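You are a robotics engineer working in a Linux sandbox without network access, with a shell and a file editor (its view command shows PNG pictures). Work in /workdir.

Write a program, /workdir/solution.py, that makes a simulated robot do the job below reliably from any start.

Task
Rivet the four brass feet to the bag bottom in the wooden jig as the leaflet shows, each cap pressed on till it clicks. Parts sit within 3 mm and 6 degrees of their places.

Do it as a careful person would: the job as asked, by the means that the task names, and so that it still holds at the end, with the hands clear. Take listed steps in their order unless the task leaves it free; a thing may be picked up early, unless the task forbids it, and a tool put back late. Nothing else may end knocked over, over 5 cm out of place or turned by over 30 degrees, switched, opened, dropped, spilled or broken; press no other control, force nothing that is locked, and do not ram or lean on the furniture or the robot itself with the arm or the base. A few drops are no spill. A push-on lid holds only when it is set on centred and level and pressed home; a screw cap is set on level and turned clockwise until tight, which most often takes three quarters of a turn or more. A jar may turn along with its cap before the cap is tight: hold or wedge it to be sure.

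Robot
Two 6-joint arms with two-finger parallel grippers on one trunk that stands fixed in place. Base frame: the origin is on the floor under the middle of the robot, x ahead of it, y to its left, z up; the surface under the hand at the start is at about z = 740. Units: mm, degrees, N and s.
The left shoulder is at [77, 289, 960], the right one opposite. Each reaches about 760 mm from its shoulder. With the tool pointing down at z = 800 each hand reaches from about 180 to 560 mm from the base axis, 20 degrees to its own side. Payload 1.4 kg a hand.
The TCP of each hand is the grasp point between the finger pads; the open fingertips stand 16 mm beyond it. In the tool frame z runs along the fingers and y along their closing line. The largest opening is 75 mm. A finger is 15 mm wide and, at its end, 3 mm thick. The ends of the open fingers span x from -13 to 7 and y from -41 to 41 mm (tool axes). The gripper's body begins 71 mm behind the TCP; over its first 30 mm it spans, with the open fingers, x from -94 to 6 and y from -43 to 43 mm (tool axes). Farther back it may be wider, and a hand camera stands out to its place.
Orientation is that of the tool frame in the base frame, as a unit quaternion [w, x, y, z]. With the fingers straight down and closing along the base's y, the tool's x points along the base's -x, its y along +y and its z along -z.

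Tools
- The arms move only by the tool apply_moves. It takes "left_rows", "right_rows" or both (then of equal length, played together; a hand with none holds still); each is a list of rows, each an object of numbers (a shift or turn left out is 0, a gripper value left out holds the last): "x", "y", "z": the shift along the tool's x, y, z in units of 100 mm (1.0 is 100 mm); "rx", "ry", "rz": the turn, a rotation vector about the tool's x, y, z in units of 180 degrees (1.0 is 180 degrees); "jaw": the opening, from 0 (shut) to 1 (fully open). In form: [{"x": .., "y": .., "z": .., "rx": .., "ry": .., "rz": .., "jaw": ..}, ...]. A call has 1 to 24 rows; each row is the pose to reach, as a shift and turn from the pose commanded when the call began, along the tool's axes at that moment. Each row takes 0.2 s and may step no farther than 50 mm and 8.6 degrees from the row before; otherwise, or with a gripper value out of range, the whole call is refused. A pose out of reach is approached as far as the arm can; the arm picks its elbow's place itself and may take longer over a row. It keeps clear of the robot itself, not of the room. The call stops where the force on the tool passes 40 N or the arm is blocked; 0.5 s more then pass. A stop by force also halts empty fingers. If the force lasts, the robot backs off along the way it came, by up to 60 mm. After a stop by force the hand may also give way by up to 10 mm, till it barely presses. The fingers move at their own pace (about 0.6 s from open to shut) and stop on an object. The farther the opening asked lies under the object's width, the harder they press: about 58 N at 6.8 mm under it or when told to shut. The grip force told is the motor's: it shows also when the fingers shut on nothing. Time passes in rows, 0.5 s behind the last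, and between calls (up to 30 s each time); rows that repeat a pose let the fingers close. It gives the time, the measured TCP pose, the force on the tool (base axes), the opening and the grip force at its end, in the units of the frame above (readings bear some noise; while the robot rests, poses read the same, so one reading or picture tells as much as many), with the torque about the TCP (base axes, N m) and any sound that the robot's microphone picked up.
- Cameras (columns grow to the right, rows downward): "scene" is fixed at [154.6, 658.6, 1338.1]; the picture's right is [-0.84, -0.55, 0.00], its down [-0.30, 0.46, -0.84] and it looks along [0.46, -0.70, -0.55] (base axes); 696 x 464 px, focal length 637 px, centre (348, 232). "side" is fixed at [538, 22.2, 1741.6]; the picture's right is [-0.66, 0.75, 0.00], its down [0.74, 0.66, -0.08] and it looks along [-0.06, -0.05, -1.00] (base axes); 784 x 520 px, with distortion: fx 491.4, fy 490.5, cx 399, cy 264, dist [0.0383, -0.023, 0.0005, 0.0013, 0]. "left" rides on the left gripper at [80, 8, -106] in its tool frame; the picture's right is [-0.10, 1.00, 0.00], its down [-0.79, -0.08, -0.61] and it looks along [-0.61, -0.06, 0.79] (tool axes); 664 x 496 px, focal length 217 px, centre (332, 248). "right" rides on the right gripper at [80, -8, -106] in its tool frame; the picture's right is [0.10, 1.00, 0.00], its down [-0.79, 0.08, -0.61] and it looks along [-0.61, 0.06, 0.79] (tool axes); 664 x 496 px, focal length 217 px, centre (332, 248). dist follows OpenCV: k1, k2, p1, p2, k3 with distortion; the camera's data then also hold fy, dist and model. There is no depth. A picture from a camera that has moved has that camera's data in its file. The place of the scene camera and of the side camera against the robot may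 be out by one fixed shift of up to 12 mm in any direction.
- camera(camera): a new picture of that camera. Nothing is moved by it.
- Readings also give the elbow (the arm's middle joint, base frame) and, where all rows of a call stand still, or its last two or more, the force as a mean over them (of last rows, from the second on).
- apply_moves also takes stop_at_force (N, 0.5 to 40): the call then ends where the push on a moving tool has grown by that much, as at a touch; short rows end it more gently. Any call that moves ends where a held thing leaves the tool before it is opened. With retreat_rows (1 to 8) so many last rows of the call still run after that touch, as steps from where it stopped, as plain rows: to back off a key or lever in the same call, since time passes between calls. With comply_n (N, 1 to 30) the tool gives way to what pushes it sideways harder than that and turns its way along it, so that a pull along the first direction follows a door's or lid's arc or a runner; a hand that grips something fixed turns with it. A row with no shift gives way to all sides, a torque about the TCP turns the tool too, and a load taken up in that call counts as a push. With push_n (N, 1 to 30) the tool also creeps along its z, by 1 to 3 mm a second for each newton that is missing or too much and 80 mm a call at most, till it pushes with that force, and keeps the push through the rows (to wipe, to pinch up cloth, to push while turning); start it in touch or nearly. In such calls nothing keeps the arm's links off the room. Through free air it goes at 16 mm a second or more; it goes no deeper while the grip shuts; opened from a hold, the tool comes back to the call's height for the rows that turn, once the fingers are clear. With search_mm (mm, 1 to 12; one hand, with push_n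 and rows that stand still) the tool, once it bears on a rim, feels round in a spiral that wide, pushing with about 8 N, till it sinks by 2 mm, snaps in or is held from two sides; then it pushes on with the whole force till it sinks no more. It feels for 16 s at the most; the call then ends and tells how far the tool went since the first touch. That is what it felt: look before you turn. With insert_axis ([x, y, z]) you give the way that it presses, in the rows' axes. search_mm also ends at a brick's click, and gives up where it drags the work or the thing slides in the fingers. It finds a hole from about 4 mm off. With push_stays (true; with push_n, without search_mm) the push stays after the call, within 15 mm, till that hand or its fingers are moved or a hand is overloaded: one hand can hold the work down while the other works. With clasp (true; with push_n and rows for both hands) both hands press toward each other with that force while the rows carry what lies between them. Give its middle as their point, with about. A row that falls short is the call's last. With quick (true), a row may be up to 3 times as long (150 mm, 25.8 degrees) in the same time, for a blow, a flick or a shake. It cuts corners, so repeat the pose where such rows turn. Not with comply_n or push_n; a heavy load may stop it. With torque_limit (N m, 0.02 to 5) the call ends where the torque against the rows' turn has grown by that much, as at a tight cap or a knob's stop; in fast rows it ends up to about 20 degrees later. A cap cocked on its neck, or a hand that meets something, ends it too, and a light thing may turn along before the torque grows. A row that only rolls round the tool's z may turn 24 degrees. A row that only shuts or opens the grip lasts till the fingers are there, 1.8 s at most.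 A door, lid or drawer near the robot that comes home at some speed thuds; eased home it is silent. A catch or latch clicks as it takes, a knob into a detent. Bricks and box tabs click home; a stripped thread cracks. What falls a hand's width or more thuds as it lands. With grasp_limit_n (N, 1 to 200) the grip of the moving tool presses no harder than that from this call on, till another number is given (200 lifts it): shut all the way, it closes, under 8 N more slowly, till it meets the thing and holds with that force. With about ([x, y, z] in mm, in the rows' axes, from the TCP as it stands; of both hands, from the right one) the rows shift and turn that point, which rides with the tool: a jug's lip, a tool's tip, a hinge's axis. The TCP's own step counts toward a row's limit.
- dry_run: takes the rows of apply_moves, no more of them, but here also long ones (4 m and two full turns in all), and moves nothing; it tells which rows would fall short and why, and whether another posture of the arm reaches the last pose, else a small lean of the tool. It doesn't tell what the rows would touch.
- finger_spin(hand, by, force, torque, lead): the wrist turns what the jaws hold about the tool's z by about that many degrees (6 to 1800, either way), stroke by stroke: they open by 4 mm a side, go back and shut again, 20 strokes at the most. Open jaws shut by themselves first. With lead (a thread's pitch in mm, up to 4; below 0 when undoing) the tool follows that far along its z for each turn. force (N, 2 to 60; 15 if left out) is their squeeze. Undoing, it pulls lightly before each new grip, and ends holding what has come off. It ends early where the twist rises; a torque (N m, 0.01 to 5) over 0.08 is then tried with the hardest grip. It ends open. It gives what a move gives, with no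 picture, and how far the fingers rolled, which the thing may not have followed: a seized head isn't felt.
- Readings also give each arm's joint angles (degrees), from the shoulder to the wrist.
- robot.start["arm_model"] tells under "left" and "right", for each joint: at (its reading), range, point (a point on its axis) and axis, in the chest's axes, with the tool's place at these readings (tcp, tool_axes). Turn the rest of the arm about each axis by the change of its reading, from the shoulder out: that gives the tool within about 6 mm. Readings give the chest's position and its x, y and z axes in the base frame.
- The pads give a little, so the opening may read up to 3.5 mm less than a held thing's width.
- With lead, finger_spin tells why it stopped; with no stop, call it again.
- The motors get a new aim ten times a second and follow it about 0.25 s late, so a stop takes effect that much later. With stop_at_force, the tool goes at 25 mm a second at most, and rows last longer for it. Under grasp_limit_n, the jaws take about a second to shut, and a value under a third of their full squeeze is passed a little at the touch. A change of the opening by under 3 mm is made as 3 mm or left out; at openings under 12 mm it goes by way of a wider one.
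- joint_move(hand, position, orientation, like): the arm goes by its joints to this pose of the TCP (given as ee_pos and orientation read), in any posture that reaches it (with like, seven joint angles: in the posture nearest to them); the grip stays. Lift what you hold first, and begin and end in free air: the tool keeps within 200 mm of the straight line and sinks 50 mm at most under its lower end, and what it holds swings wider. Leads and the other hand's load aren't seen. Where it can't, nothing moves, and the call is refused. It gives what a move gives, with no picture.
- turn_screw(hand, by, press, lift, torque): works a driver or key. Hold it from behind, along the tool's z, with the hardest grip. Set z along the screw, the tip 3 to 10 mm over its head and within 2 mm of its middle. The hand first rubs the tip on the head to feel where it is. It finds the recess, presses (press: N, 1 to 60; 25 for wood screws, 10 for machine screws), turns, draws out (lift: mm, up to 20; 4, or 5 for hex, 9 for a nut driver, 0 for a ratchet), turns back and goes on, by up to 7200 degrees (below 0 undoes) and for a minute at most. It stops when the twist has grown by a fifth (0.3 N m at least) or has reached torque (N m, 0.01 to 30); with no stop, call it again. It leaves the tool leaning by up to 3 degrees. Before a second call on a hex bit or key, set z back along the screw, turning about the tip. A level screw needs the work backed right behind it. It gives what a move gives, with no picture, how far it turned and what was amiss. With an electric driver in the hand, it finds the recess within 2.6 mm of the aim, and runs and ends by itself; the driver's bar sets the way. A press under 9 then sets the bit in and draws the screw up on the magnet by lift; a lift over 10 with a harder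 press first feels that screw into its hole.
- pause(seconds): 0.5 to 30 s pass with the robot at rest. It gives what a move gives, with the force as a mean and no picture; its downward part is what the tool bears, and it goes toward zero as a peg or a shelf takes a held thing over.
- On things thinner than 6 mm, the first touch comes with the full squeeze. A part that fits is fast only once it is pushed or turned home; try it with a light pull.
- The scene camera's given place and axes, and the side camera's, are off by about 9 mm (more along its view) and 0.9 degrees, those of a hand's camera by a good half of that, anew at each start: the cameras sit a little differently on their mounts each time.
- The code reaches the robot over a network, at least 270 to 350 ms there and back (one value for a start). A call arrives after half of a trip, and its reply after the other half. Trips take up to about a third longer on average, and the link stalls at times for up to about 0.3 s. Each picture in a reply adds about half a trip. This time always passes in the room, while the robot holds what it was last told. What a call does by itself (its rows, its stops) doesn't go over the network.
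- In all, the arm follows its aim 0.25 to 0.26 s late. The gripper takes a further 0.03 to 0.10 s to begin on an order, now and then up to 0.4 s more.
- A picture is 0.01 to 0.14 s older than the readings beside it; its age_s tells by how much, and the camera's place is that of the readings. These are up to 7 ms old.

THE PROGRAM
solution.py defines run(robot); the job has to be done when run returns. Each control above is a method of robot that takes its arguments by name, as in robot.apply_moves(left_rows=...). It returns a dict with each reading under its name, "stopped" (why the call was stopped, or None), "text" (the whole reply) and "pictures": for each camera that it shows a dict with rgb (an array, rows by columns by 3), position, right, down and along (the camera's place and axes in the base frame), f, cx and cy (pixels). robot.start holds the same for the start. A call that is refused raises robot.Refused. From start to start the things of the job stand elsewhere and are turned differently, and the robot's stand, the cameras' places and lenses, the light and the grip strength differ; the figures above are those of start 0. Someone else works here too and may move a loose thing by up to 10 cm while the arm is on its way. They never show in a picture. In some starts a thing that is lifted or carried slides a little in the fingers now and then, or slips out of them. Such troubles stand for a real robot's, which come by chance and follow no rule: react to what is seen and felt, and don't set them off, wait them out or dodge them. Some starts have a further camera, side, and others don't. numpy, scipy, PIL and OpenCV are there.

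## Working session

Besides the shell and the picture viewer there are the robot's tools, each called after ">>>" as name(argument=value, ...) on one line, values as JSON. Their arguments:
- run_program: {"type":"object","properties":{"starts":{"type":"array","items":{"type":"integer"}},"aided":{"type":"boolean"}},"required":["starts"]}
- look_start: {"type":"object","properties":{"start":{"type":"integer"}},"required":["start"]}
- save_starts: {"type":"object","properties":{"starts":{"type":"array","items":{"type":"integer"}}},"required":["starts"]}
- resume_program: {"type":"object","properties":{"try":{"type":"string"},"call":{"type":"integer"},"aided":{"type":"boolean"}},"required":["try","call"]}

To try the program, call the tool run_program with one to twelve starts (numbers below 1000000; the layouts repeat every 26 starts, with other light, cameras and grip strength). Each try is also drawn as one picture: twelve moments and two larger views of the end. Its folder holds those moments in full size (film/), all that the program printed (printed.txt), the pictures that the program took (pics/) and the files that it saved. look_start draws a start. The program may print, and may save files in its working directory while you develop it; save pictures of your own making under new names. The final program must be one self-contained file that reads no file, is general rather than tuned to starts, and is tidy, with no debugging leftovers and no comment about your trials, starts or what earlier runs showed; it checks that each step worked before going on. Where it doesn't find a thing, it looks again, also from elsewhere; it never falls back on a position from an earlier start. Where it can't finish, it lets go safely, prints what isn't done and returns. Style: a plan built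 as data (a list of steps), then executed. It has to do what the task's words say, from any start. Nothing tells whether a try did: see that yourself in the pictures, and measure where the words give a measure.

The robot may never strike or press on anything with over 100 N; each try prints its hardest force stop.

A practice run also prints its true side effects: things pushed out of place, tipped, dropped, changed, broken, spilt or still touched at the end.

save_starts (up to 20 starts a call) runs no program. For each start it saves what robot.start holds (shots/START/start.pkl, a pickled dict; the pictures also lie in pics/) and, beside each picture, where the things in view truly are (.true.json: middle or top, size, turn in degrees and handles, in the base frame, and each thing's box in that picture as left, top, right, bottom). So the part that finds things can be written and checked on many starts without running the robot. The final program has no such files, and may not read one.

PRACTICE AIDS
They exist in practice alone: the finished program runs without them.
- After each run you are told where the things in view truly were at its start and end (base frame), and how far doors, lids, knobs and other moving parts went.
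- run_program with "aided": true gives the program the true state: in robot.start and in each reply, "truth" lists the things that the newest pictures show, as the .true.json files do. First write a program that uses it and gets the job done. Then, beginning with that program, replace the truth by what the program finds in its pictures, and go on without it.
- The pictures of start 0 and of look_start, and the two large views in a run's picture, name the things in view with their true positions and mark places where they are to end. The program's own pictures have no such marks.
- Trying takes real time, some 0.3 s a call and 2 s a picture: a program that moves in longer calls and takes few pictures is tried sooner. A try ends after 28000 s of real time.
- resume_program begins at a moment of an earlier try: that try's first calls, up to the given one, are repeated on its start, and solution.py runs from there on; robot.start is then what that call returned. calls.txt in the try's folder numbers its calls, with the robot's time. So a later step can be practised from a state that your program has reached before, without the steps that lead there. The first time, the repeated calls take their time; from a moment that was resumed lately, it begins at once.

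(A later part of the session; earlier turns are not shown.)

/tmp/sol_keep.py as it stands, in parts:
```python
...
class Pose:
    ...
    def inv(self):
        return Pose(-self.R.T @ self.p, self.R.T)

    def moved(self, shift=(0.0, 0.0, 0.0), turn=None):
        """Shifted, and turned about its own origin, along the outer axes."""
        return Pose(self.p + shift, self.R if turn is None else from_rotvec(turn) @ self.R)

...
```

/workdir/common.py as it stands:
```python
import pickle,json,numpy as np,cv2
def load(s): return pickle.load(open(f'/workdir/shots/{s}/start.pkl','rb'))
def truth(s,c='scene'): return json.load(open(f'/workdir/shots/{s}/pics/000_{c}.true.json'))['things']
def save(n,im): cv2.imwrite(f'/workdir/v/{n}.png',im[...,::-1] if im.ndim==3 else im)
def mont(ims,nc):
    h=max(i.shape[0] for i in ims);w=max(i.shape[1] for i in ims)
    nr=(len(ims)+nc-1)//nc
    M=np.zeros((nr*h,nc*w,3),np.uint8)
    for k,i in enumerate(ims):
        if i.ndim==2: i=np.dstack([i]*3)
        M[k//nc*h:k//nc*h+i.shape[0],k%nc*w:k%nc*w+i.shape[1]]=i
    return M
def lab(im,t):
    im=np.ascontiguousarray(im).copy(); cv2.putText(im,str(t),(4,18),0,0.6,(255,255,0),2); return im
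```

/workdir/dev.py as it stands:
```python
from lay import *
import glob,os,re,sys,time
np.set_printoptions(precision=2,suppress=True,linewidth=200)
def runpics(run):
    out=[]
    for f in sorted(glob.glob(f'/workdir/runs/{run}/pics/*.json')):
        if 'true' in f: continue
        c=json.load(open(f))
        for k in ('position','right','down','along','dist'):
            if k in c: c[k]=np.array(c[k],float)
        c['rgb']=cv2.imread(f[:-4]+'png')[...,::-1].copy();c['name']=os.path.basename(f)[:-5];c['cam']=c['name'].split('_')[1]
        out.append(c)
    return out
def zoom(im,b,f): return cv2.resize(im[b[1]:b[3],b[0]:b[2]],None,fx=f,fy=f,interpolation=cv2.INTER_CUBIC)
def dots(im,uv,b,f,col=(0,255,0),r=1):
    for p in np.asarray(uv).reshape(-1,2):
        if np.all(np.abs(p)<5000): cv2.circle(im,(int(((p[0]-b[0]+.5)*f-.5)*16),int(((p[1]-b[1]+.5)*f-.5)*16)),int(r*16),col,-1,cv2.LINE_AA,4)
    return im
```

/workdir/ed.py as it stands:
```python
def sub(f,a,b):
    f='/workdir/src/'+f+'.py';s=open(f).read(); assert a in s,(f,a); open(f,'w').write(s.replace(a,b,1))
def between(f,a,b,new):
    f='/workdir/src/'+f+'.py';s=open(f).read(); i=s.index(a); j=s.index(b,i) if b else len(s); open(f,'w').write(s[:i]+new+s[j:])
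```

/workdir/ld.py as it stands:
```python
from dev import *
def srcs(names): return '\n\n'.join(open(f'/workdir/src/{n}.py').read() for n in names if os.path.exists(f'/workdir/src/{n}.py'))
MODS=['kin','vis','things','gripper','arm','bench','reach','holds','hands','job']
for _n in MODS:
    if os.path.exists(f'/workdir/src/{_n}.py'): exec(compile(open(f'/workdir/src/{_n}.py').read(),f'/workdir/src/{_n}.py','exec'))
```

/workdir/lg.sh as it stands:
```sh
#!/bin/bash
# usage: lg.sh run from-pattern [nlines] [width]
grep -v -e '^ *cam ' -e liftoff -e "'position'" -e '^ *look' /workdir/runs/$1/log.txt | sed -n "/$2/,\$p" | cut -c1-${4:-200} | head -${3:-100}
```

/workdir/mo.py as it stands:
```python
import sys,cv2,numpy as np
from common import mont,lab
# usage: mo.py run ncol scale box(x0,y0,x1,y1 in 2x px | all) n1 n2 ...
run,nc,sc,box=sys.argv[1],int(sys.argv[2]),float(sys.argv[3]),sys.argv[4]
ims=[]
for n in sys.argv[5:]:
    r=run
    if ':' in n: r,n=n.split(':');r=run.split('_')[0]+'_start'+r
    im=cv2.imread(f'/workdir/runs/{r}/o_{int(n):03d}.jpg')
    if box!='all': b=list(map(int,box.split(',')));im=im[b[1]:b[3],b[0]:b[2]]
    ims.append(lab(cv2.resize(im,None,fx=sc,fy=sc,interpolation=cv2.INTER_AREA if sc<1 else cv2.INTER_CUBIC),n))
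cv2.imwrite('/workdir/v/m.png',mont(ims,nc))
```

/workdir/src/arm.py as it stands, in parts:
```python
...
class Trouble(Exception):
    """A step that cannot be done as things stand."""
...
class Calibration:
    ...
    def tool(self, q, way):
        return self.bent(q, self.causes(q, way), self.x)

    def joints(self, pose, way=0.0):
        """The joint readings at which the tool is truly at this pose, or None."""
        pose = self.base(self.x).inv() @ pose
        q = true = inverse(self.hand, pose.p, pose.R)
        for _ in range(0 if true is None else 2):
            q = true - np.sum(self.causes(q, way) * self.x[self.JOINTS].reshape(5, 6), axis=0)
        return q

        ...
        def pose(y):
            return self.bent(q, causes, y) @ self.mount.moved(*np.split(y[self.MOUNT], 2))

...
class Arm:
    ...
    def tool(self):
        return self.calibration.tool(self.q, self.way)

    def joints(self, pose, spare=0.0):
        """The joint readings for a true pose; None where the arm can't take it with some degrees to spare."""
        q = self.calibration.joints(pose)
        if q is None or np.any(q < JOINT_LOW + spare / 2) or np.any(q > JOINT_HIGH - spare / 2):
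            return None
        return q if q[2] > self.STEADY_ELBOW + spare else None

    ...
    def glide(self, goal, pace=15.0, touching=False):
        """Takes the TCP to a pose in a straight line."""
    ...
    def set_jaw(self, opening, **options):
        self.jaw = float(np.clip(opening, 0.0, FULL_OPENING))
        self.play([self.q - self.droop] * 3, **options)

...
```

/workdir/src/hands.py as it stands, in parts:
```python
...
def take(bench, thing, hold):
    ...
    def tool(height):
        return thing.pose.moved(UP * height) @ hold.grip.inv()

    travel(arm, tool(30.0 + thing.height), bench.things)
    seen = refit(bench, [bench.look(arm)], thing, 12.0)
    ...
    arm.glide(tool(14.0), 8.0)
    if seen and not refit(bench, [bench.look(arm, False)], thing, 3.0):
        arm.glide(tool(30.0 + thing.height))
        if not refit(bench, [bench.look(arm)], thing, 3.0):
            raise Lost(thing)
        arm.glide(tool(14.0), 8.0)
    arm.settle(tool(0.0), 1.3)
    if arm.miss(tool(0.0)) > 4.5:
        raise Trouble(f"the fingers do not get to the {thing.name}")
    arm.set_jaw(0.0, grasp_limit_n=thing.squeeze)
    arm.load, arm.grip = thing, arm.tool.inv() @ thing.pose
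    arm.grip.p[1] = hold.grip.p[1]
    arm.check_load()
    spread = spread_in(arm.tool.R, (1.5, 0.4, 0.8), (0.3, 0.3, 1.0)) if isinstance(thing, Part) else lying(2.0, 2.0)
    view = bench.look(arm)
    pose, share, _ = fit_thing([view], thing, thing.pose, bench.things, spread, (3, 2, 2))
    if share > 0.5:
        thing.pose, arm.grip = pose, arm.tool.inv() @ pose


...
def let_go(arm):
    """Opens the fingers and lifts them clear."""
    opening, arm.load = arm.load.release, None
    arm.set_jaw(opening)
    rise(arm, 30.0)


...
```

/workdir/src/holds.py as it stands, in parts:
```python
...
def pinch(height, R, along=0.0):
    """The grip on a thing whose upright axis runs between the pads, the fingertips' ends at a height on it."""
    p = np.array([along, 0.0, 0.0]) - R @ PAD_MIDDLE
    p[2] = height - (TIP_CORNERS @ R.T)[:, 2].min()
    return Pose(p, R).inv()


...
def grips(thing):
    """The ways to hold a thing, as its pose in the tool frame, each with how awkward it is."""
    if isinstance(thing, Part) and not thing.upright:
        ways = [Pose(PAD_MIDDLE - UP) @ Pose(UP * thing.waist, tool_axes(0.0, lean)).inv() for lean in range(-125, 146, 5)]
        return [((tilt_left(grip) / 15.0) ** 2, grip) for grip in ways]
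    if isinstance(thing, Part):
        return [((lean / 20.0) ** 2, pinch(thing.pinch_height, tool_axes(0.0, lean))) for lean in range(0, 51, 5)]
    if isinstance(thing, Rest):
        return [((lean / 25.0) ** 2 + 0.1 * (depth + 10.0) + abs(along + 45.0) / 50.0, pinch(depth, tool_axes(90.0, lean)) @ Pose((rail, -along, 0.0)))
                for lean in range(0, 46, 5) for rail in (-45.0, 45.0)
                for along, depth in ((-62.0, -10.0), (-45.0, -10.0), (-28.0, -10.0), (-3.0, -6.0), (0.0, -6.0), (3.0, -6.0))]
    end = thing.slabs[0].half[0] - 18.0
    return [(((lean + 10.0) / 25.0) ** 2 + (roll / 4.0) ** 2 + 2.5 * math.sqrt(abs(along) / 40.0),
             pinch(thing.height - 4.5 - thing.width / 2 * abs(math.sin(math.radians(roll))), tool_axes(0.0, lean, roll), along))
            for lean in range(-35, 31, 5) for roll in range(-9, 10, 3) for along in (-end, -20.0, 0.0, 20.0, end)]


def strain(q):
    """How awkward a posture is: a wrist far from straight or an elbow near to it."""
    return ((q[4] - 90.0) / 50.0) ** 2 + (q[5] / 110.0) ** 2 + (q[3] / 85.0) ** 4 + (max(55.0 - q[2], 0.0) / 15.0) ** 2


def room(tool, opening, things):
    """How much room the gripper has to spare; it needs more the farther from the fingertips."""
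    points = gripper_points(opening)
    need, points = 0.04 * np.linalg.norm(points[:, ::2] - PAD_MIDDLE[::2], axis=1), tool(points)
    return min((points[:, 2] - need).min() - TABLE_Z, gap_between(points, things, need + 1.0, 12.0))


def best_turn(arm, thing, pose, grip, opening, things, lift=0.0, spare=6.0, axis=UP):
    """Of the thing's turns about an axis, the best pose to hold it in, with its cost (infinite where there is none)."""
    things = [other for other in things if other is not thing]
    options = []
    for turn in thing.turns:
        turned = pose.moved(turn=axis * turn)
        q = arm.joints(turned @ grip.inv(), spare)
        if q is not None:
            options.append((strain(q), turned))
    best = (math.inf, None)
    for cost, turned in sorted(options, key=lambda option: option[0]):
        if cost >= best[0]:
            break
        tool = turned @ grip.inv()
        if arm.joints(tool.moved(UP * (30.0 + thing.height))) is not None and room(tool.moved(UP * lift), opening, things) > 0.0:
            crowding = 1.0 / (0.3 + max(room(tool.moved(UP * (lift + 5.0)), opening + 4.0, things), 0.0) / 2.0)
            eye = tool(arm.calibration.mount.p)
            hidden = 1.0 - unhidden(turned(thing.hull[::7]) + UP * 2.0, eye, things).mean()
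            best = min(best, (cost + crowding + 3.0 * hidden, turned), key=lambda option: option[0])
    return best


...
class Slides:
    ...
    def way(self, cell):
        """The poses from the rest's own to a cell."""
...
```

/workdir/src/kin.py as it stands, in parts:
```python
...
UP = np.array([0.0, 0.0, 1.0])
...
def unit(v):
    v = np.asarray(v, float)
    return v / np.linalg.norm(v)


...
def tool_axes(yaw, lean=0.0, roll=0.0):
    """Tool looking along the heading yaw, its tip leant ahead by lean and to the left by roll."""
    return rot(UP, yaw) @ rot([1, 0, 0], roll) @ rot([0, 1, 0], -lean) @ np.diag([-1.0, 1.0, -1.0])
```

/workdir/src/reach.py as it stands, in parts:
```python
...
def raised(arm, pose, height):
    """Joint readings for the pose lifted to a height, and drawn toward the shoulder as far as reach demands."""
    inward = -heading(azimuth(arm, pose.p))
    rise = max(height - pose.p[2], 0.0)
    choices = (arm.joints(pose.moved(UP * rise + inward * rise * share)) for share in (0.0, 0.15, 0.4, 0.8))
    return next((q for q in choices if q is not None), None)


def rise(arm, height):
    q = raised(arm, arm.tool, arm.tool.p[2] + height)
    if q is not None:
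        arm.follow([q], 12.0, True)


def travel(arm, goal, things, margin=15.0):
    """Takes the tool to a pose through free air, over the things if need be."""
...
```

>>> run_program(starts=[14,25,12,2,13], aided=true)

```text
start 14: the program ran to its end; ended at 694 s after 371 calls; force stops 0; side effects: none; picture: runs/024_start14/film.png
truly, at the start (base frame, mm): red bottom panel middle [618.0, -2.0, 755.0], turned -93.0 degrees; bottom stiffener middle [705.0, -7.0, 756.0], turned -93.0 degrees; brass bag foot middle [422.0, 46.0, 754.0], turned 69.0 degrees; brass bag foot middle [338.0, 19.0, 754.0], turned 164.0 degrees; brass bag foot middle [434.0, -9.0, 754.0], turned 118.0 degrees; brass bag foot middle [394.0, 170.0, 754.0], turned 134.0 degrees; rivet cap middle [556.0, -155.0, 746.0], turned -70.0 degrees; rivet cap middle [742.0, -208.0, 746.0], turned -155.0 degrees; rivet cap middle [527.0, -211.0, 746.0], turned 168.0 degrees; rivet cap middle [422.0, -319.0, 746.0], turned -33.0 degrees; cord lock spring middle [510.0, 393.0, 755.0], turned -90.0 degrees; black cord lock plunger middle [510.0, 337.0, 763.0], turned -90.0 degrees; cord lock spring middle [570.0, 393.0, 755.0], turned -90.0 degrees; teal cord lock plunger middle [570.0, 337.0, 763.0], turned -90.0 degrees; spring block middle [570.0, 365.0, 746.0], turned -90.0 degrees; cord lock spring middle [630.0, 393.0, 755.0], turned -90.0 degrees
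truly, at the end (base frame, mm): red bottom panel middle [511.0, -21.0, 765.0], turned -90.0 degrees; bottom stiffener middle [511.0, -20.0, 769.0], turned -90.0 degrees; brass bag foot middle [494.0, 55.0, 764.0], turned 73.0 degrees; brass bag foot middle [527.0, -95.0, 764.0], turned 137.0 degrees; brass bag foot middle [494.0, -95.0, 764.0], turned 106.0 degrees; brass bag foot middle [526.0, 55.0, 764.0], turned 123.0 degrees; rivet cap middle [495.0, -96.0, 778.0], turned -68.0 degrees; rivet cap middle [494.0, 55.0, 777.0], turned -123.0 degrees; rivet cap middle [526.0, 55.0, 777.0], turned -158.0 degrees; rivet cap middle [527.0, -95.0, 778.0], turned 1.0 degrees; cord lock spring middle [510.0, 393.0, 755.0], turned -90.0 degrees; black cord lock plunger middle [510.0, 337.0, 763.0], turned -90.0 degrees; cord lock spring middle [570.0, 393.0, 755.0], turned -90.0 degrees; teal cord lock plunger middle [570.0, 337.0, 763.0], turned -90.0 degrees; spring block middle [570.0, 365.0, 746.0], turned -90.0 degrees; cord lock spring middle [630.0, 393.0, 755.0], turned -90.0 degrees
All four feet are riveted.
calls 371 cpu 69

start 25: the program ran to its end; ended at 552 s after 314 calls; force stops 0; side effects: none; picture: runs/024_start25/film.png
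truly, at the start (base frame, mm): red bottom panel middle [547.0, 26.0, 755.0], turned -88.0 degrees; bottom stiffener middle [634.0, 30.0, 756.0], turned -88.0 degrees; brass bag foot middle [665.0, 226.0, 754.0], turned 82.0 degrees; brass bag foot middle [540.0, 226.0, 754.0], turned 178.0 degrees; brass bag foot middle [314.0, 248.0, 754.0], turned 64.0 degrees; brass bag foot middle [340.0, 100.0, 754.0], turned -180.0 degrees; rivet cap middle [402.0, -125.0, 746.0], turned 132.0 degrees; rivet cap middle [472.0, -228.0, 746.0], turned -157.0 degrees; rivet cap middle [577.0, 248.0, 746.0], turned -136.0 degrees; rivet cap middle [652.0, -109.0, 746.0], turned 26.0 degrees; black cord lock plunger middle [460.0, 387.0, 763.0], turned -90.0 degrees; teal cord lock plunger middle [520.0, 387.0, 763.0], turned -90.0 degrees; cord lock spring middle [460.0, 443.0, 755.0], turned -90.0 degrees; spring block middle [520.0, 415.0, 746.0], turned -90.0 degrees; cord lock spring middle [520.0, 443.0, 755.0], turned -90.0 degrees; red cord lock plunger middle [580.0, 387.0, 763.0], turned -90.0 degrees
truly, at the end (base frame, mm): red bottom panel middle [459.0, 30.0, 765.0], turned -90.0 degrees; bottom stiffener middle [459.0, 30.0, 769.0], turned -90.0 degrees; brass bag foot middle [444.0, 106.0, 764.0], turned 53.0 degrees; brass bag foot middle [443.0, -45.0, 764.0], turned 150.0 degrees; brass bag foot middle [476.0, 105.0, 764.0], turned 51.0 degrees; brass bag foot middle [476.0, -46.0, 764.0], turned 153.0 degrees; rivet cap middle [476.0, -46.0, 778.0], turned 134.0 degrees; rivet cap middle [444.0, -45.0, 778.0], turned -140.0 degrees; rivet cap middle [476.0, 105.0, 778.0], turned -164.0 degrees; rivet cap middle [444.0, 106.0, 778.0], turned 72.0 degrees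; black cord lock plunger middle [460.0, 387.0, 763.0], turned -90.0 degrees; cord lock spring middle [460.0, 443.0, 755.0], turned -90.0 degrees; teal cord lock plunger middle [520.0, 387.0, 763.0], turned -90.0 degrees; cord lock spring middle [520.0, 443.0, 755.0], turned -90.0 degrees; spring block middle [520.0, 415.0, 746.0], turned -90.0 degrees; red cord lock plunger middle [580.0, 387.0, 763.0], turned -90.0 degrees
All four feet are riveted.
calls 314 cpu 48

start 12: the program ran to its end; ended at 387 s after 205 calls; force stops 0; side effects: none; picture: runs/024_start12/film.png
truly, at the start (base frame, mm): red bottom panel middle [606.0, -120.0, 755.0], turned -96.0 degrees; bottom stiffener middle [692.0, -128.0, 756.0], turned -96.0 degrees; brass bag foot middle [575.0, -273.0, 754.0], turned 49.0 degrees; brass bag foot middle [579.0, 176.0, 754.0], turned -79.0 degrees; brass bag foot middle [689.0, 74.0, 754.0], turned -19.0 degrees; brass bag foot middle [432.0, 15.0, 754.0], turned 29.0 degrees; rivet cap middle [399.0, -101.0, 746.0], turned -18.0 degrees; rivet cap middle [421.0, -394.0, 746.0], turned 86.0 degrees; rivet cap middle [401.0, -171.0, 746.0], turned 73.0 degrees; rivet cap middle [351.0, -332.0, 746.0], turned 91.0 degrees; cord lock spring middle [510.0, 293.0, 755.0], turned -90.0 degrees; black cord lock plunger middle [510.0, 237.0, 763.0], turned -90.0 degrees; cord lock spring middle [570.0, 293.0, 755.0], turned -90.0 degrees; spring block middle [570.0, 265.0, 746.0], turned -90.0 degrees; teal cord lock plunger middle [570.0, 237.0, 763.0], turned -90.0 degrees; cord lock spring middle [630.0, 293.0, 755.0], turned -90.0 degrees
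truly, at the end (base frame, mm): red bottom panel middle [549.0, -118.0, 764.0], turned -94.0 degrees; bottom stiffener middle [692.0, -128.0, 756.0], turned -96.0 degrees; brass bag foot middle [525.0, -45.0, 764.0], turned 79.0 degrees; brass bag foot middle [494.0, -195.0, 764.0], turned -138.0 degrees; brass bag foot middle [494.0, -45.0, 764.0], turned -69.0 degrees; brass bag foot middle [525.0, -195.0, 765.0], turned 1.0 degrees; rivet cap middle [399.0, -101.0, 746.0], turned -18.0 degrees; rivet cap middle [421.0, -394.0, 746.0], turned 86.0 degrees; rivet cap middle [401.0, -171.0, 746.0], turned 73.0 degrees; rivet cap middle [351.0, -332.0, 746.0], turned 91.0 degrees; cord lock spring middle [510.0, 293.0, 755.0], turned -90.0 degrees; black cord lock plunger middle [510.0, 237.0, 763.0], turned -90.0 degrees; cord lock spring middle [570.0, 293.0, 755.0], turned -90.0 degrees; spring block middle [570.0, 265.0, 746.0], turned -90.0 degrees; barrel block middle [570.0, 655.0, 746.0], turned -90.0 degrees; teal cord lock plunger middle [570.0, 237.0, 763.0], turned -90.0 degrees
lay the red panel on the feet: the red panel is not where it was
lay the red panel on the feet: neither hand can take the red panel
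lay the red panel on the feet: neither hand can take the red panel
lay the red panel on the feet: neither hand can take the red panel
lay the red panel on the feet: neither hand can take the red panel
lay the red panel on the feet: neither hand can take the red panel
Not done: lay the red panel on the feet; lay the stiffener on the panel; put the panel rest back; press cap 1 on till it clicks; press cap 2 on till it clicks; press cap 3 on till it clicks; press cap 4 on till it clicks; see that the bottom lies flat in the jig
calls 205 cpu 56

start 2: the program ran to its end; ended at 663 s after 355 calls; force stops 0; side effects: none; picture: runs/024_start2/film.png
truly, at the start (base frame, mm): red bottom panel middle [609.0, 17.0, 755.0], turned -92.0 degrees; bottom stiffener middle [696.0, 14.0, 756.0], turned -92.0 degrees; brass bag foot middle [402.0, -76.0, 754.0], turned 122.0 degrees; brass bag foot middle [369.0, 122.0, 754.0], turned 137.0 degrees; brass bag foot middle [447.0, 9.0, 754.0], turned 71.0 degrees; brass bag foot middle [577.0, 270.0, 754.0], turned 140.0 degrees; rivet cap middle [462.0, 105.0, 746.0], turned -53.0 degrees; rivet cap middle [512.0, -211.0, 746.0], turned 174.0 degrees; rivet cap middle [422.0, 96.0, 746.0], turned -48.0 degrees; rivet cap middle [609.0, -171.0, 746.0], turned 117.0 degrees; black cord lock plunger middle [510.0, 337.0, 763.0], turned -90.0 degrees; cord lock spring middle [510.0, 393.0, 755.0], turned -90.0 degrees; teal cord lock plunger middle [570.0, 337.0, 763.0], turned -90.0 degrees; spring block middle [570.0, 365.0, 746.0], turned -90.0 degrees; cord lock spring middle [570.0, 393.0, 755.0], turned -90.0 degrees; panel rest middle [654.0, 15.0, 747.0], turned -92.0 degrees
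truly, at the end (base frame, mm): red bottom panel middle [511.0, -20.0, 765.0], turned -90.0 degrees; bottom stiffener middle [511.0, -20.0, 769.0], turned -90.0 degrees; brass bag foot middle [526.0, -95.0, 764.0], turned 123.0 degrees; brass bag foot middle [526.0, 55.0, 764.0], turned 137.0 degrees; brass bag foot middle [494.0, -95.0, 764.0], turned 71.0 degrees; brass bag foot middle [494.0, 55.0, 764.0], turned 110.0 degrees; rivet cap middle [494.0, 55.0, 778.0], turned -53.0 degrees; rivet cap middle [526.0, -94.0, 778.0], turned -170.0 degrees; rivet cap middle [527.0, 55.0, 778.0], turned -57.0 degrees; rivet cap middle [494.0, -95.0, 777.0], turned 132.0 degrees; cord lock spring middle [510.0, 393.0, 755.0], turned -90.0 degrees; black cord lock plunger middle [510.0, 337.0, 763.0], turned -90.0 degrees; cord lock spring middle [570.0, 393.0, 755.0], turned -90.0 degrees; teal cord lock plunger middle [570.0, 337.0, 763.0], turned -90.0 degrees; spring block middle [570.0, 365.0, 746.0], turned -90.0 degrees; cord lock spring middle [630.0, 393.0, 755.0], turned -90.0 degrees
press cap 2 on till it clicks: the cap is not where it was
All four feet are riveted.
calls 355 cpu 78

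start 13: the program ran to its end; ended at 587 s after 323 calls; force stops 0; side effects: none; picture: runs/024_start13/film.png
truly, at the start (base frame, mm): red bottom panel middle [553.0, -132.0, 755.0], turned -92.0 degrees; bottom stiffener middle [639.0, -135.0, 756.0], turned -92.0 degrees; brass bag foot middle [380.0, -52.0, 754.0], turned 69.0 degrees; brass bag foot middle [491.0, 99.0, 754.0], turned -55.0 degrees; brass bag foot middle [500.0, 179.0, 754.0], turned 21.0 degrees; brass bag foot middle [431.0, 72.0, 754.0], turned -128.0 degrees; rivet cap middle [268.0, -41.0, 746.0], turned -16.0 degrees; rivet cap middle [365.0, -190.0, 746.0], turned 51.0 degrees; rivet cap middle [622.0, -260.0, 746.0], turned 162.0 degrees; rivet cap middle [313.0, -121.0, 746.0], turned -116.0 degrees; cord lock spring middle [460.0, 343.0, 755.0], turned -90.0 degrees; black cord lock plunger middle [460.0, 287.0, 763.0], turned -90.0 degrees; cord lock spring middle [520.0, 343.0, 755.0], turned -90.0 degrees; teal cord lock plunger middle [520.0, 287.0, 763.0], turned -90.0 degrees; spring block middle [520.0, 315.0, 746.0], turned -90.0 degrees; panel rest middle [597.0, -133.0, 747.0], turned -92.0 degrees
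truly, at the end (base frame, mm): red bottom panel middle [459.0, -69.0, 765.0], turned 90.0 degrees; bottom stiffener middle [459.0, -70.0, 769.0], turned 90.0 degrees; brass bag foot middle [476.0, -145.0, 764.0], turned 39.0 degrees; brass bag foot middle [444.0, -145.0, 764.0], turned -70.0 degrees; brass bag foot middle [443.0, 5.0, 764.0], turned 8.0 degrees; brass bag foot middle [475.0, 5.0, 764.0], turned -128.0 degrees; rivet cap middle [476.0, 5.0, 778.0], turned -45.0 degrees; rivet cap middle [444.0, -144.0, 778.0], turned 52.0 degrees; rivet cap middle [443.0, 5.0, 777.0], turned -152.0 degrees; rivet cap middle [476.0, -145.0, 778.0], turned -130.0 degrees; cord lock spring middle [460.0, 343.0, 755.0], turned -90.0 degrees; black cord lock plunger middle [460.0, 287.0, 763.0], turned -90.0 degrees; cord lock spring middle [520.0, 343.0, 755.0], turned -90.0 degrees; spring block middle [520.0, 315.0, 746.0], turned -90.0 degrees; teal cord lock plunger middle [520.0, 287.0, 763.0], turned -90.0 degrees; cord lock spring middle [580.0, 343.0, 755.0], turned -90.0 degrees
All four feet are riveted.
calls 323 cpu 47
```

```bash
cd /workdir; ./lg.sh 024_start12 '== lay the red' 60 260
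```

```text
== lay the red panel on the feet #169
 TAKE right red panel at [ 627. -137.  754.] cost 3.5 lean-20 roll3 yaw-92 grip [ 0.7 -0.  14.9] q [  9.  71.  47.  51.  71. 105.]
    fit red panel [ 627.7 -137.1  754. ] d[ 0.19  0.16  0.   -0.   -0.   -0.01] share 0.77 n174
  glide #173 t313 F[-0. -0.  1.] w75.0 g0 to [ 626.7 -142.8  781.7] err [ 0.24  0.69  1.48 -0.05 -0.3   0.02]
    fit red panel [ 627.3 -136.4  754. ] d[-0.38  0.71  0.    0.   -0.    0.08] share 0.66 n146
  glide #175 t315 F[-1. -0.  1.] w75.0 g0 to [ 626.3 -142.   767.7] err [-0.77 -0.39  0.   -0.14  0.1  -0.06]
  CALL #176 t317 F[3. 0. 2.] w57.5 g14 {'grasp_limit_n': 15.0} [] [604.0, -119.9, 775.0]
    fit red panel [ 626.6 -136.6  753.6] d[-0.61  1.26  0.    0.   -0.   -0.19] share 0.64 n114
 glide #178 t320 F[ 1. -0. -0.] w57.4 g13 to [ 626.  -142.5  792.3] err [-0.2  -0.3  -0.99  0.08  0.08 -0.05]
   load at [ 625.8 -138.8  774.9] tilt 1.3 grip [-1.27 -0.56 16.97]
 PUT red panel at [ 532.1 -141.5  764.3]
  CALL #180 t324 F[-4.  1.  0.] w27.7 g0 {} ['stopped in row 9 (right hand): the held thing left the tool; the commanded pose is now the measured one'] [519.7, -122.7, 820.8]
  !! play Lost('the red panel is not where it was')
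  !! put Lost('the red panel is not where it was')
 RECOVER #180 Lost('the red panel is not where it was')
 TRUTH [('tom panel', [549.0, -118.0, 764.0], -94.0, 33), ('stiffener', [692.0, -128.0, 756.0], -96.0, 0), (' bag foot', [525.0, -45.0, 764.0], 79.0, 0), (' bag foot', [494.0, -195.0, 764.0], -138.0, 0), (' bag foot', [494.0, -45.0, 764.0], -69.0, 0), (' bag f
 RECOVER #193 Trouble('neither hand can take the red panel')
 TRUTH [('tom panel', [549.0, -118.0, 764.0], -94.0, 33), ('stiffener', [692.0, -128.0, 756.0], -96.0, 0), (' bag foot', [525.0, -45.0, 764.0], 79.0, 0), (' bag foot', [494.0, -195.0, 764.0], -138.0, 0), (' bag foot', [494.0, -45.0, 764.0], -69.0, 0), (' bag f
 RECOVER #196 Trouble('neither hand can take the red panel')
 TRUTH [('tom panel', [549.0, -118.0, 764.0], -94.0, 33), ('stiffener', [692.0, -128.0, 756.0], -96.0, 0), (' bag foot', [525.0, -45.0, 764.0], 79.0, 0), (' bag foot', [494.0, -195.0, 764.0], -138.0, 0), (' bag foot', [494.0, -45.0, 764.0], -69.0, 0), (' bag f
 RECOVER #198 Trouble('neither hand can take the red panel')
 TRUTH [('tom panel', [549.0, -118.0, 764.0], -94.0, 33), ('stiffener', [692.0, -128.0, 756.0], -96.0, 0), (' bag foot', [525.0, -45.0, 764.0], 79.0, 0), (' bag foot', [494.0, -195.0, 764.0], -138.0, 0), (' bag foot', [494.0, -45.0, 764.0], -69.0, 0), (' bag f
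 RECOVER #200 Trouble('neither hand can take the red panel')
 TRUTH [('tom panel', [549.0, -118.0, 764.0], -94.0, 33), ('stiffener', [692.0, -128.0, 756.0], -96.0, 0), (' bag foot', [525.0, -45.0, 764.0], 79.0, 0), (' bag foot', [494.0, -195.0, 764.0], -138.0, 0), (' bag foot', [494.0, -45.0, 764.0], -69.0, 0), (' bag f
 RECOVER #202 Trouble('neither hand can take the red panel')
 TRUTH [('tom panel', [549.0, -118.0, 764.0], -94.0, 33), ('stiffener', [692.0, -128.0, 756.0], -96.0, 0), (' bag foot', [525.0, -45.0, 764.0], 79.0, 0), (' bag foot', [494.0, -195.0, 764.0], -138.0, 0), (' bag foot', [494.0, -45.0, 764.0], -69.0, 0), (' bag f
== take the hands clear #204
TRUTH [('tom panel', [549.0, -118.0, 764.0], -94.0, 33), ('stiffener', [692.0, -128.0, 756.0], -96.0, 0), (' bag foot', [525.0, -45.0, 764.0], 79.0, 0), (' bag foot', [494.0, -195.0, 764.0], -138.0, 0), (' bag foot', [494.0, -45.0, 764.0], -69.0, 0), (' bag fo
```

View /workdir/runs/024_start12/film.png

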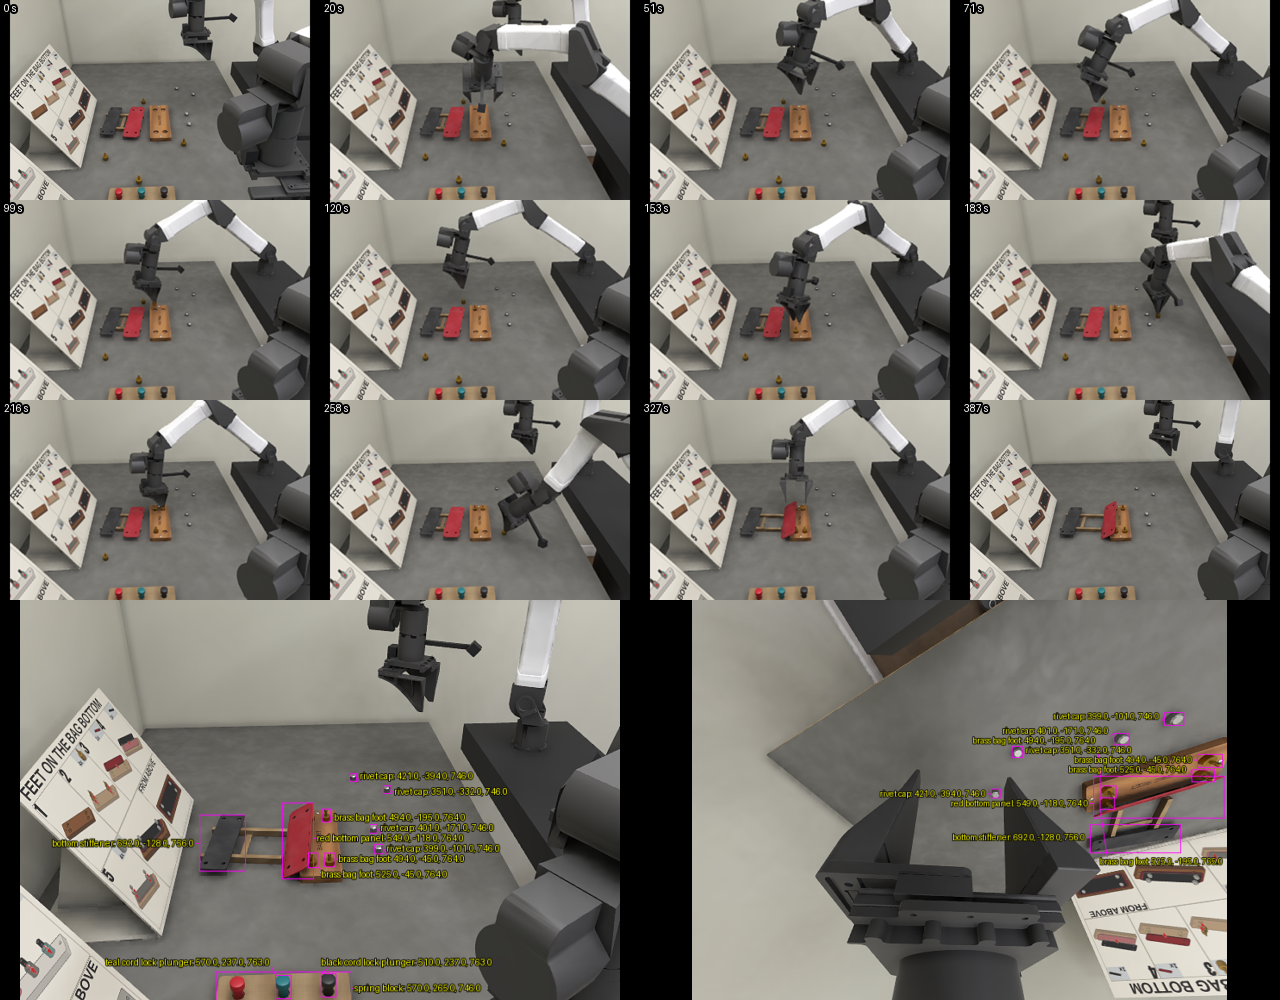

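```bash
cd /workdir; ls runs/024_start12/state*; cat > st.py <<'P'
from ld import *
import sys,types
_M=sys.modules['solmod']=types.ModuleType('solmod');_M.__dict__.update({k:v for k,v in globals().items() if isinstance(v,type)})
def state(run,n):
    return pickle.load(open(f'/workdir/runs/{run}/state_{n}.pkl','rb'))[0]
P
cat > t48.py <<'P'
from st import *
j=state('024_start12',191);b=j.bench;p=b.panel
print(p.pose.p,p.pose.R.round(2),p.tilt,b.jig.pose.p,b.rest.pose.p)
P
python t48.py; grep -n '^ *look' runs/024_start12/log.txt | tail -6;  python mo.py 024_start12 2 0.6 all 185 187 189 191
```

```text
runs/024_start12/state_0.pkl
runs/024_start12/state_125.pkl
runs/024_start12/state_169.pkl
runs/024_start12/state_193.pkl
runs/024_start12/state_196.pkl
runs/024_start12/state_198.pkl
runs/024_start12/state_200.pkl
runs/024_start12/state_202.pkl
runs/024_start12/state_204.pkl
runs/024_start12/state_3.pkl
runs/024_start12/state_36.pkl
runs/024_start12/state_58.pkl
runs/024_start12/state_82.pkl
305:  look #177 anchored
309: look #179 anchored
319:  look #187 anchored
321:  look #189 anchored
323:  look #191 
325:  look #193 anchoredTraceback (most recent call last):
  File "/workdir/t48.py", line 2, in <module>
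    j=state('024_start12',191);b=j.bench;p=b.panel
  File "/workdir/st.py", line 5, in state
    return pickle.load(open(f'/workdir/runs/{run}/state_{n}.pkl','rb'))[0]
                       ~~~~^^^^^^^^^^^^^^^^^^^^^^^^^^^^^^^^^^^^^^^^^^^
FileNotFoundError: [Errno 2] No such file or directory: '/workdir/runs/024_start12/state_191.pkl'
[ WARN:0@0.007] global loadsave.cpp:275 findDecoder imread_('/workdir/runs/024_start12/o_185.jpg'): can't open/read file: check file path/integrity
Traceback (most recent call last):
  File "/workdir/mo.py", line 11, in <module>
    ims.append(lab(cv2.resize(im,None,fx=sc,fy=sc,interpolation=cv2.INTER_AREA if sc<1 else cv2.INTER_CUBIC),n))
                   ~~~~~~~~~~^^^^^^^^^^^^^^^^^^^^^^^^^^^^^^^^^^^^^^^^^^^^^^^^^^^^^^^^^^^^^^^^^^^^^^^^^^^^^^^
cv2.error: OpenCV(4.12.0) /io/opencv/modules/imgproc/src/resize.cpp:4208: error: (-215:Assertion failed) !ssize.empty() in function 'resize'
```

```bash
cd /workdir; sed -i 's/191/193/' t48.py; python t48.py;  python mo.py 024_start12 2 0.6 all 187 189 191 193
```

```text
[ 569.79 -137.75  762.47] [[-0.03  0.84  0.54]
 [-1.   -0.07  0.06]
 [ 0.08 -0.54  0.84]] 32.88254906588039 [ 532.11 -141.52  756.  ] [ 672.4  -139.85  754.  ]
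```

View /workdir/v/m.png

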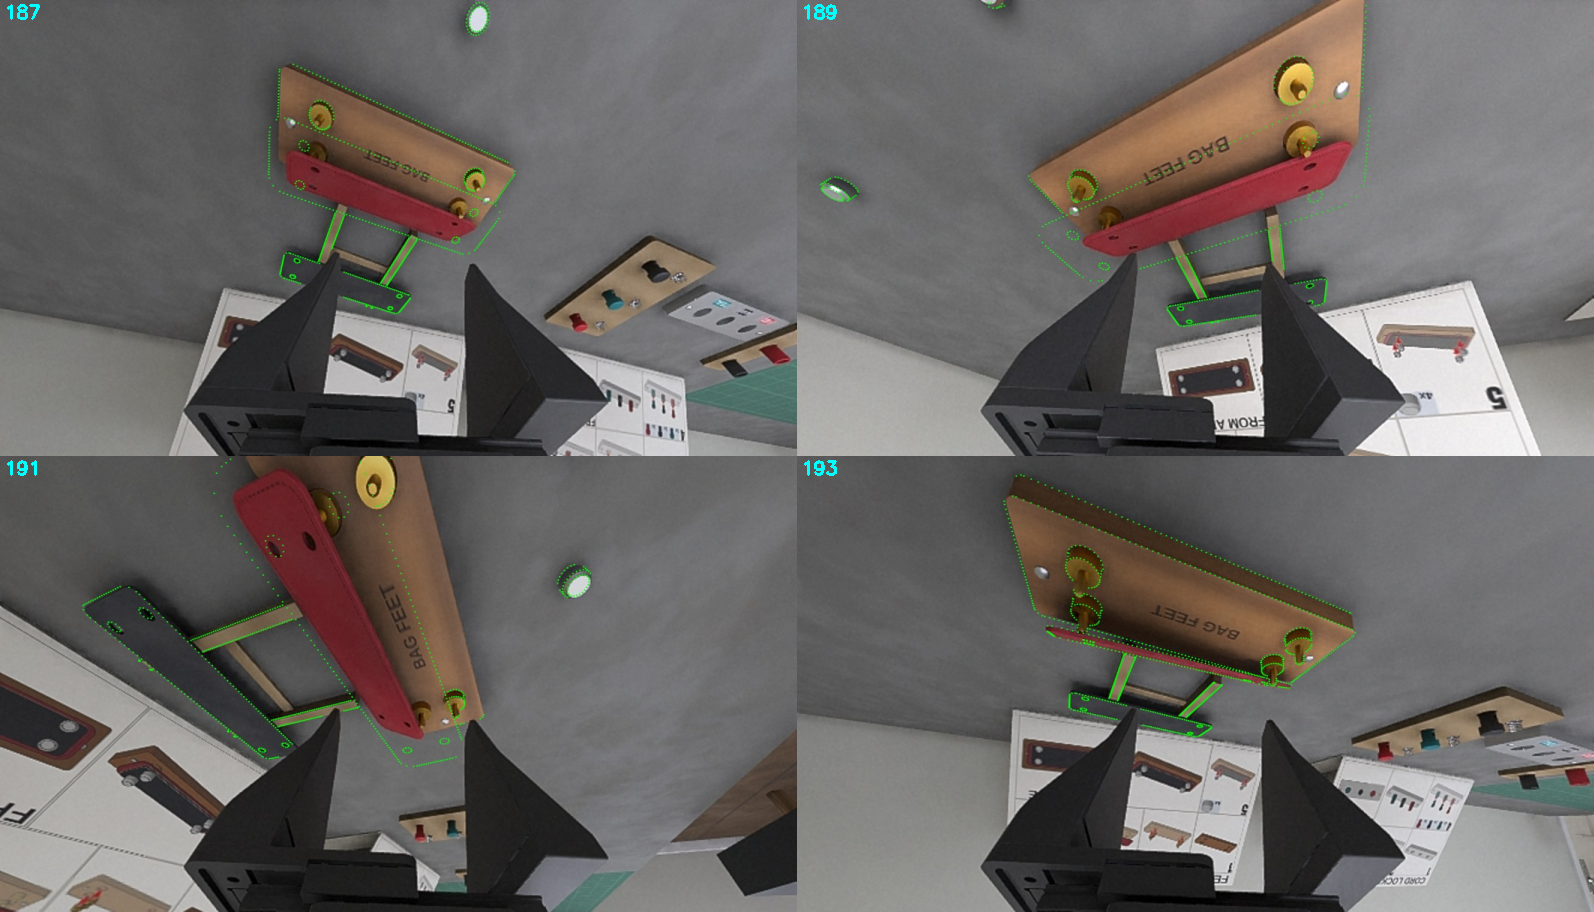

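```bash
cd /workdir; cat > t48.py <<'P'
from st import *
j=state('024_start12',193);b=j.bench;p=b.panel
oth=[t for t in b.things if t is not p]
for arm in j.arms:
  for roll in range(-33,34,6):
    out=[]
    for lean in range(-35,31,5):
      for along in (-80,-40,0,40,80):
        g=pinch(p.height-4.5-p.width/2*abs(math.sin(math.radians(roll))),tool_axes(0.,lean,roll),along)
        for turn in (0,180):
            pose=p.pose.moved(turn=p.pose.R[:,2]*turn);T=pose@g.inv();q=arm.joints(T,6.)
            if q is not None: out.append((round(strain(q),1),lean,along,turn,round(room(T,75,oth),1),arm.joints(T.moved(UP*33)) is not None,round(math.degrees(math.asin(T.R[2,1])))))
    print(arm.hand,roll,len(out),sorted(out)[:2],sorted(o for o in out if o[2]==0)[:2])
P
python t48.py
```

```text
left -33 5 [(np.float64(1.5), -30, 80, 180, np.float64(-8.9), True, 0), (np.float64(1.5), -25, 80, 180, np.float64(-8.6), True, 0)] []
left -27 1 [(np.float64(2.6), -35, 80, 180, np.float64(-9.6), True, 6)] []
left -21 0 [] []
left -15 0 [] []
left -9 0 [] []
left -3 0 [] []
left 3 0 [] []
left 9 0 [] []
left 15 0 [] []
left 21 0 [] []
left 27 0 [] []
left 33 0 [] []
right -33 27 [(np.float64(0.5), 10, -40, 180, np.float64(-6.3), True, 0), (np.float64(0.5), 15, -40, 180, np.float64(-6.5), True, 0)] [(np.float64(0.5), 15, 0, 180, np.float64(-8.4), True, 0), (np.float64(0.5), 20, 0, 180, np.float64(-8.5), True, 0)]
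right -27 14 [(np.float64(0.8), 15, -80, 180, np.float64(-5.1), True, 6), (np.float64(0.8), 20, -80, 180, np.float64(-5.2), True, 6)] [(np.float64(0.8), 30, 0, 180, np.float64(-3.9), True, 6), (np.float64(1.0), 25, 0, 180, np.float64(-3.8), True, 6)]
right -21 3 [(np.float64(1.6), 30, -80, 180, np.float64(0.2), True, 12), (np.float64(2.0), 25, -80, 180, np.float64(0.0), True, 12)] []
right -15 0 [] []
right -9 0 [] []
right -3 0 [] []
right 3 0 [] []
right 9 0 [] []
right 15 3 [(np.float64(2.3), -35, 40, 0, np.float64(-6.0), True, -18), (np.float64(2.4), -35, 80, 0, np.float64(2.4), True, -18)] [(np.float64(2.5), -35, 0, 0, np.float64(-4.8), True, -18)]
right 21 22 [(np.float64(1.3), -30, 80, 0, np.float64(0.2), True, -12), (np.float64(1.3), -25, 80, 0, np.float64(0.1), True, -12)] [(np.float64(1.4), -30, 0, 0, np.float64(-1.3), True, -12), (np.float64(1.5), -35, 0, 0, np.float64(-3.1), True, -12)]
right 27 38 [(np.float64(1.0), -20, 80, 0, np.float64(-5.2), True, -6), (np.float64(1.0), -15, 80, 0, np.float64(-4.9), True, -6)] [(np.float64(1.2), -25, 0, 0, np.float64(-3.8), True, -6), (np.float64(1.2), -20, 0, 0, np.float64(-3.7), True, -6)]
right 33 44 [(np.float64(0.9), -20, 80, 0, np.float64(-7.7), True, 0), (np.float64(0.9), -15, 80, 0, np.float64(-7.8), True, 0)] [(np.float64(1.1), -25, 0, 0, np.float64(-8.7), True, 0), (np.float64(1.1), -20, 0, 0, np.float64(-8.5), True, 0)]
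```

```bash
cd /workdir; python - <<'P'
from ed import *
between('holds','''    end = thing.slabs[0].half[0] - 18.0''','''def strain(''','''    end = thing.slabs[0].half[0] - 18.0
    return [(((lean + 10.0) / 25.0) ** 2 + min((roll / 4.0) ** 2, abs(roll) / 1.7) + 2.5 * math.sqrt(abs(along) / 40.0) + 1.5 * (4.5 - depth),
             pinch(thing.height - depth - thing.width / 2 * abs(math.sin(math.radians(roll))), tool_axes(0.0, lean, roll), along))
            for lean in range(-35, 31, 5) for roll in range(-27, 28, 3) for along in (-end, -20.0, 0.0, 20.0, end) for depth in (4.5, thing.height - 0.8)]


def upward(tool):
    """The steepest way up that keeps to the planes of the pads."""
    return unit(UP - tool.R[2, 1] * tool.R[:, 1])


''')
sub('holds','arm.joints(tool.moved(UP * (30.0 + thing.height))) is not None and','arm.joints(tool.moved(upward(tool) * (30.0 + thing.height))) is not None and')
sub('hands','''        return thing.pose.moved(UP * height) @ hold.grip.inv()

    travel(arm, tool(30.0''','''        closed = thing.pose @ hold.grip.inv()
        return closed.moved(upward(closed) * height)

    travel(arm, tool(30.0''')
sub('hands','''        raise Trouble(f"the fingers do not get to the {thing.name}")
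''','''        raise Trouble(f"the fingers do not get to the {thing.name}")
    if isinstance(thing, Plate) and room(tool(-1.5), thing.approach, [other for other in bench.things if other is not thing]) < 0.0:
        arm.glide(tool(-4.0), 3.0, True)
''')
sub('hands','''    arm.set_jaw(opening)
    rise(arm, 30.0)
''','''    arm.set_jaw(opening)
    rise(arm, 30.0, upward(arm.tool))
''')
sub('reach','''def rise(arm, height):
    q = raised(arm, arm.tool, arm.tool.p[2] + height)
''','''def rise(arm, height, way=UP):
    q = raised(arm, arm.tool.moved((way - UP) * height), arm.tool.p[2] + way[2] * height)
''')
P
grep -n "release" src/*.py | cut -c1-170
```

```text
src/hands.py:99:    opening, arm.load = arm.load.release, None
src/hands.py:111:        turned = best_turn(arm, thing, seat, arm.grip, thing.release, others, drop, 1.0)[1]
src/hands.py:129:        lowest = next((h for h in range(drop) if room(tool(h), thing.release, others) > -1.0), drop)
src/holds.py:85:                    cost += best_turn(arm, thing, seat, grip, thing.release, things, lift)[0]
src/holds.py:163:        holds = [(awkward + best_turn(arm, plate, seat, grip, plate.release, self.fixed, 4.0)[0], arm, grip.inv())
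src/job.py:120:            if best_turn(hold.arm, part, spot @ stance, hold.grip, part.release, others, 2.0)[0] < 3.0:
src/things.py:100:    approach, release, seat_height, entry = 75.0, 68.0, 8.3, 15.0
src/things.py:109:    approach, release, seat_height, entry = 68.0, 60.0, 11.2, 12.0
src/things.py:121:    approach, release, squeeze, turns = 28.0, 24.0, 40.0, (0.0,)
src/things.py:159:    approach, release, squeeze, seat_height, entry = 26.0, 21.0, 30.0, -5.8, 5.8
src/things.py:182:    approach, release, squeeze, seat_height, entry = 30.0, 24.0, 40.0, 15.2, 8.0
```

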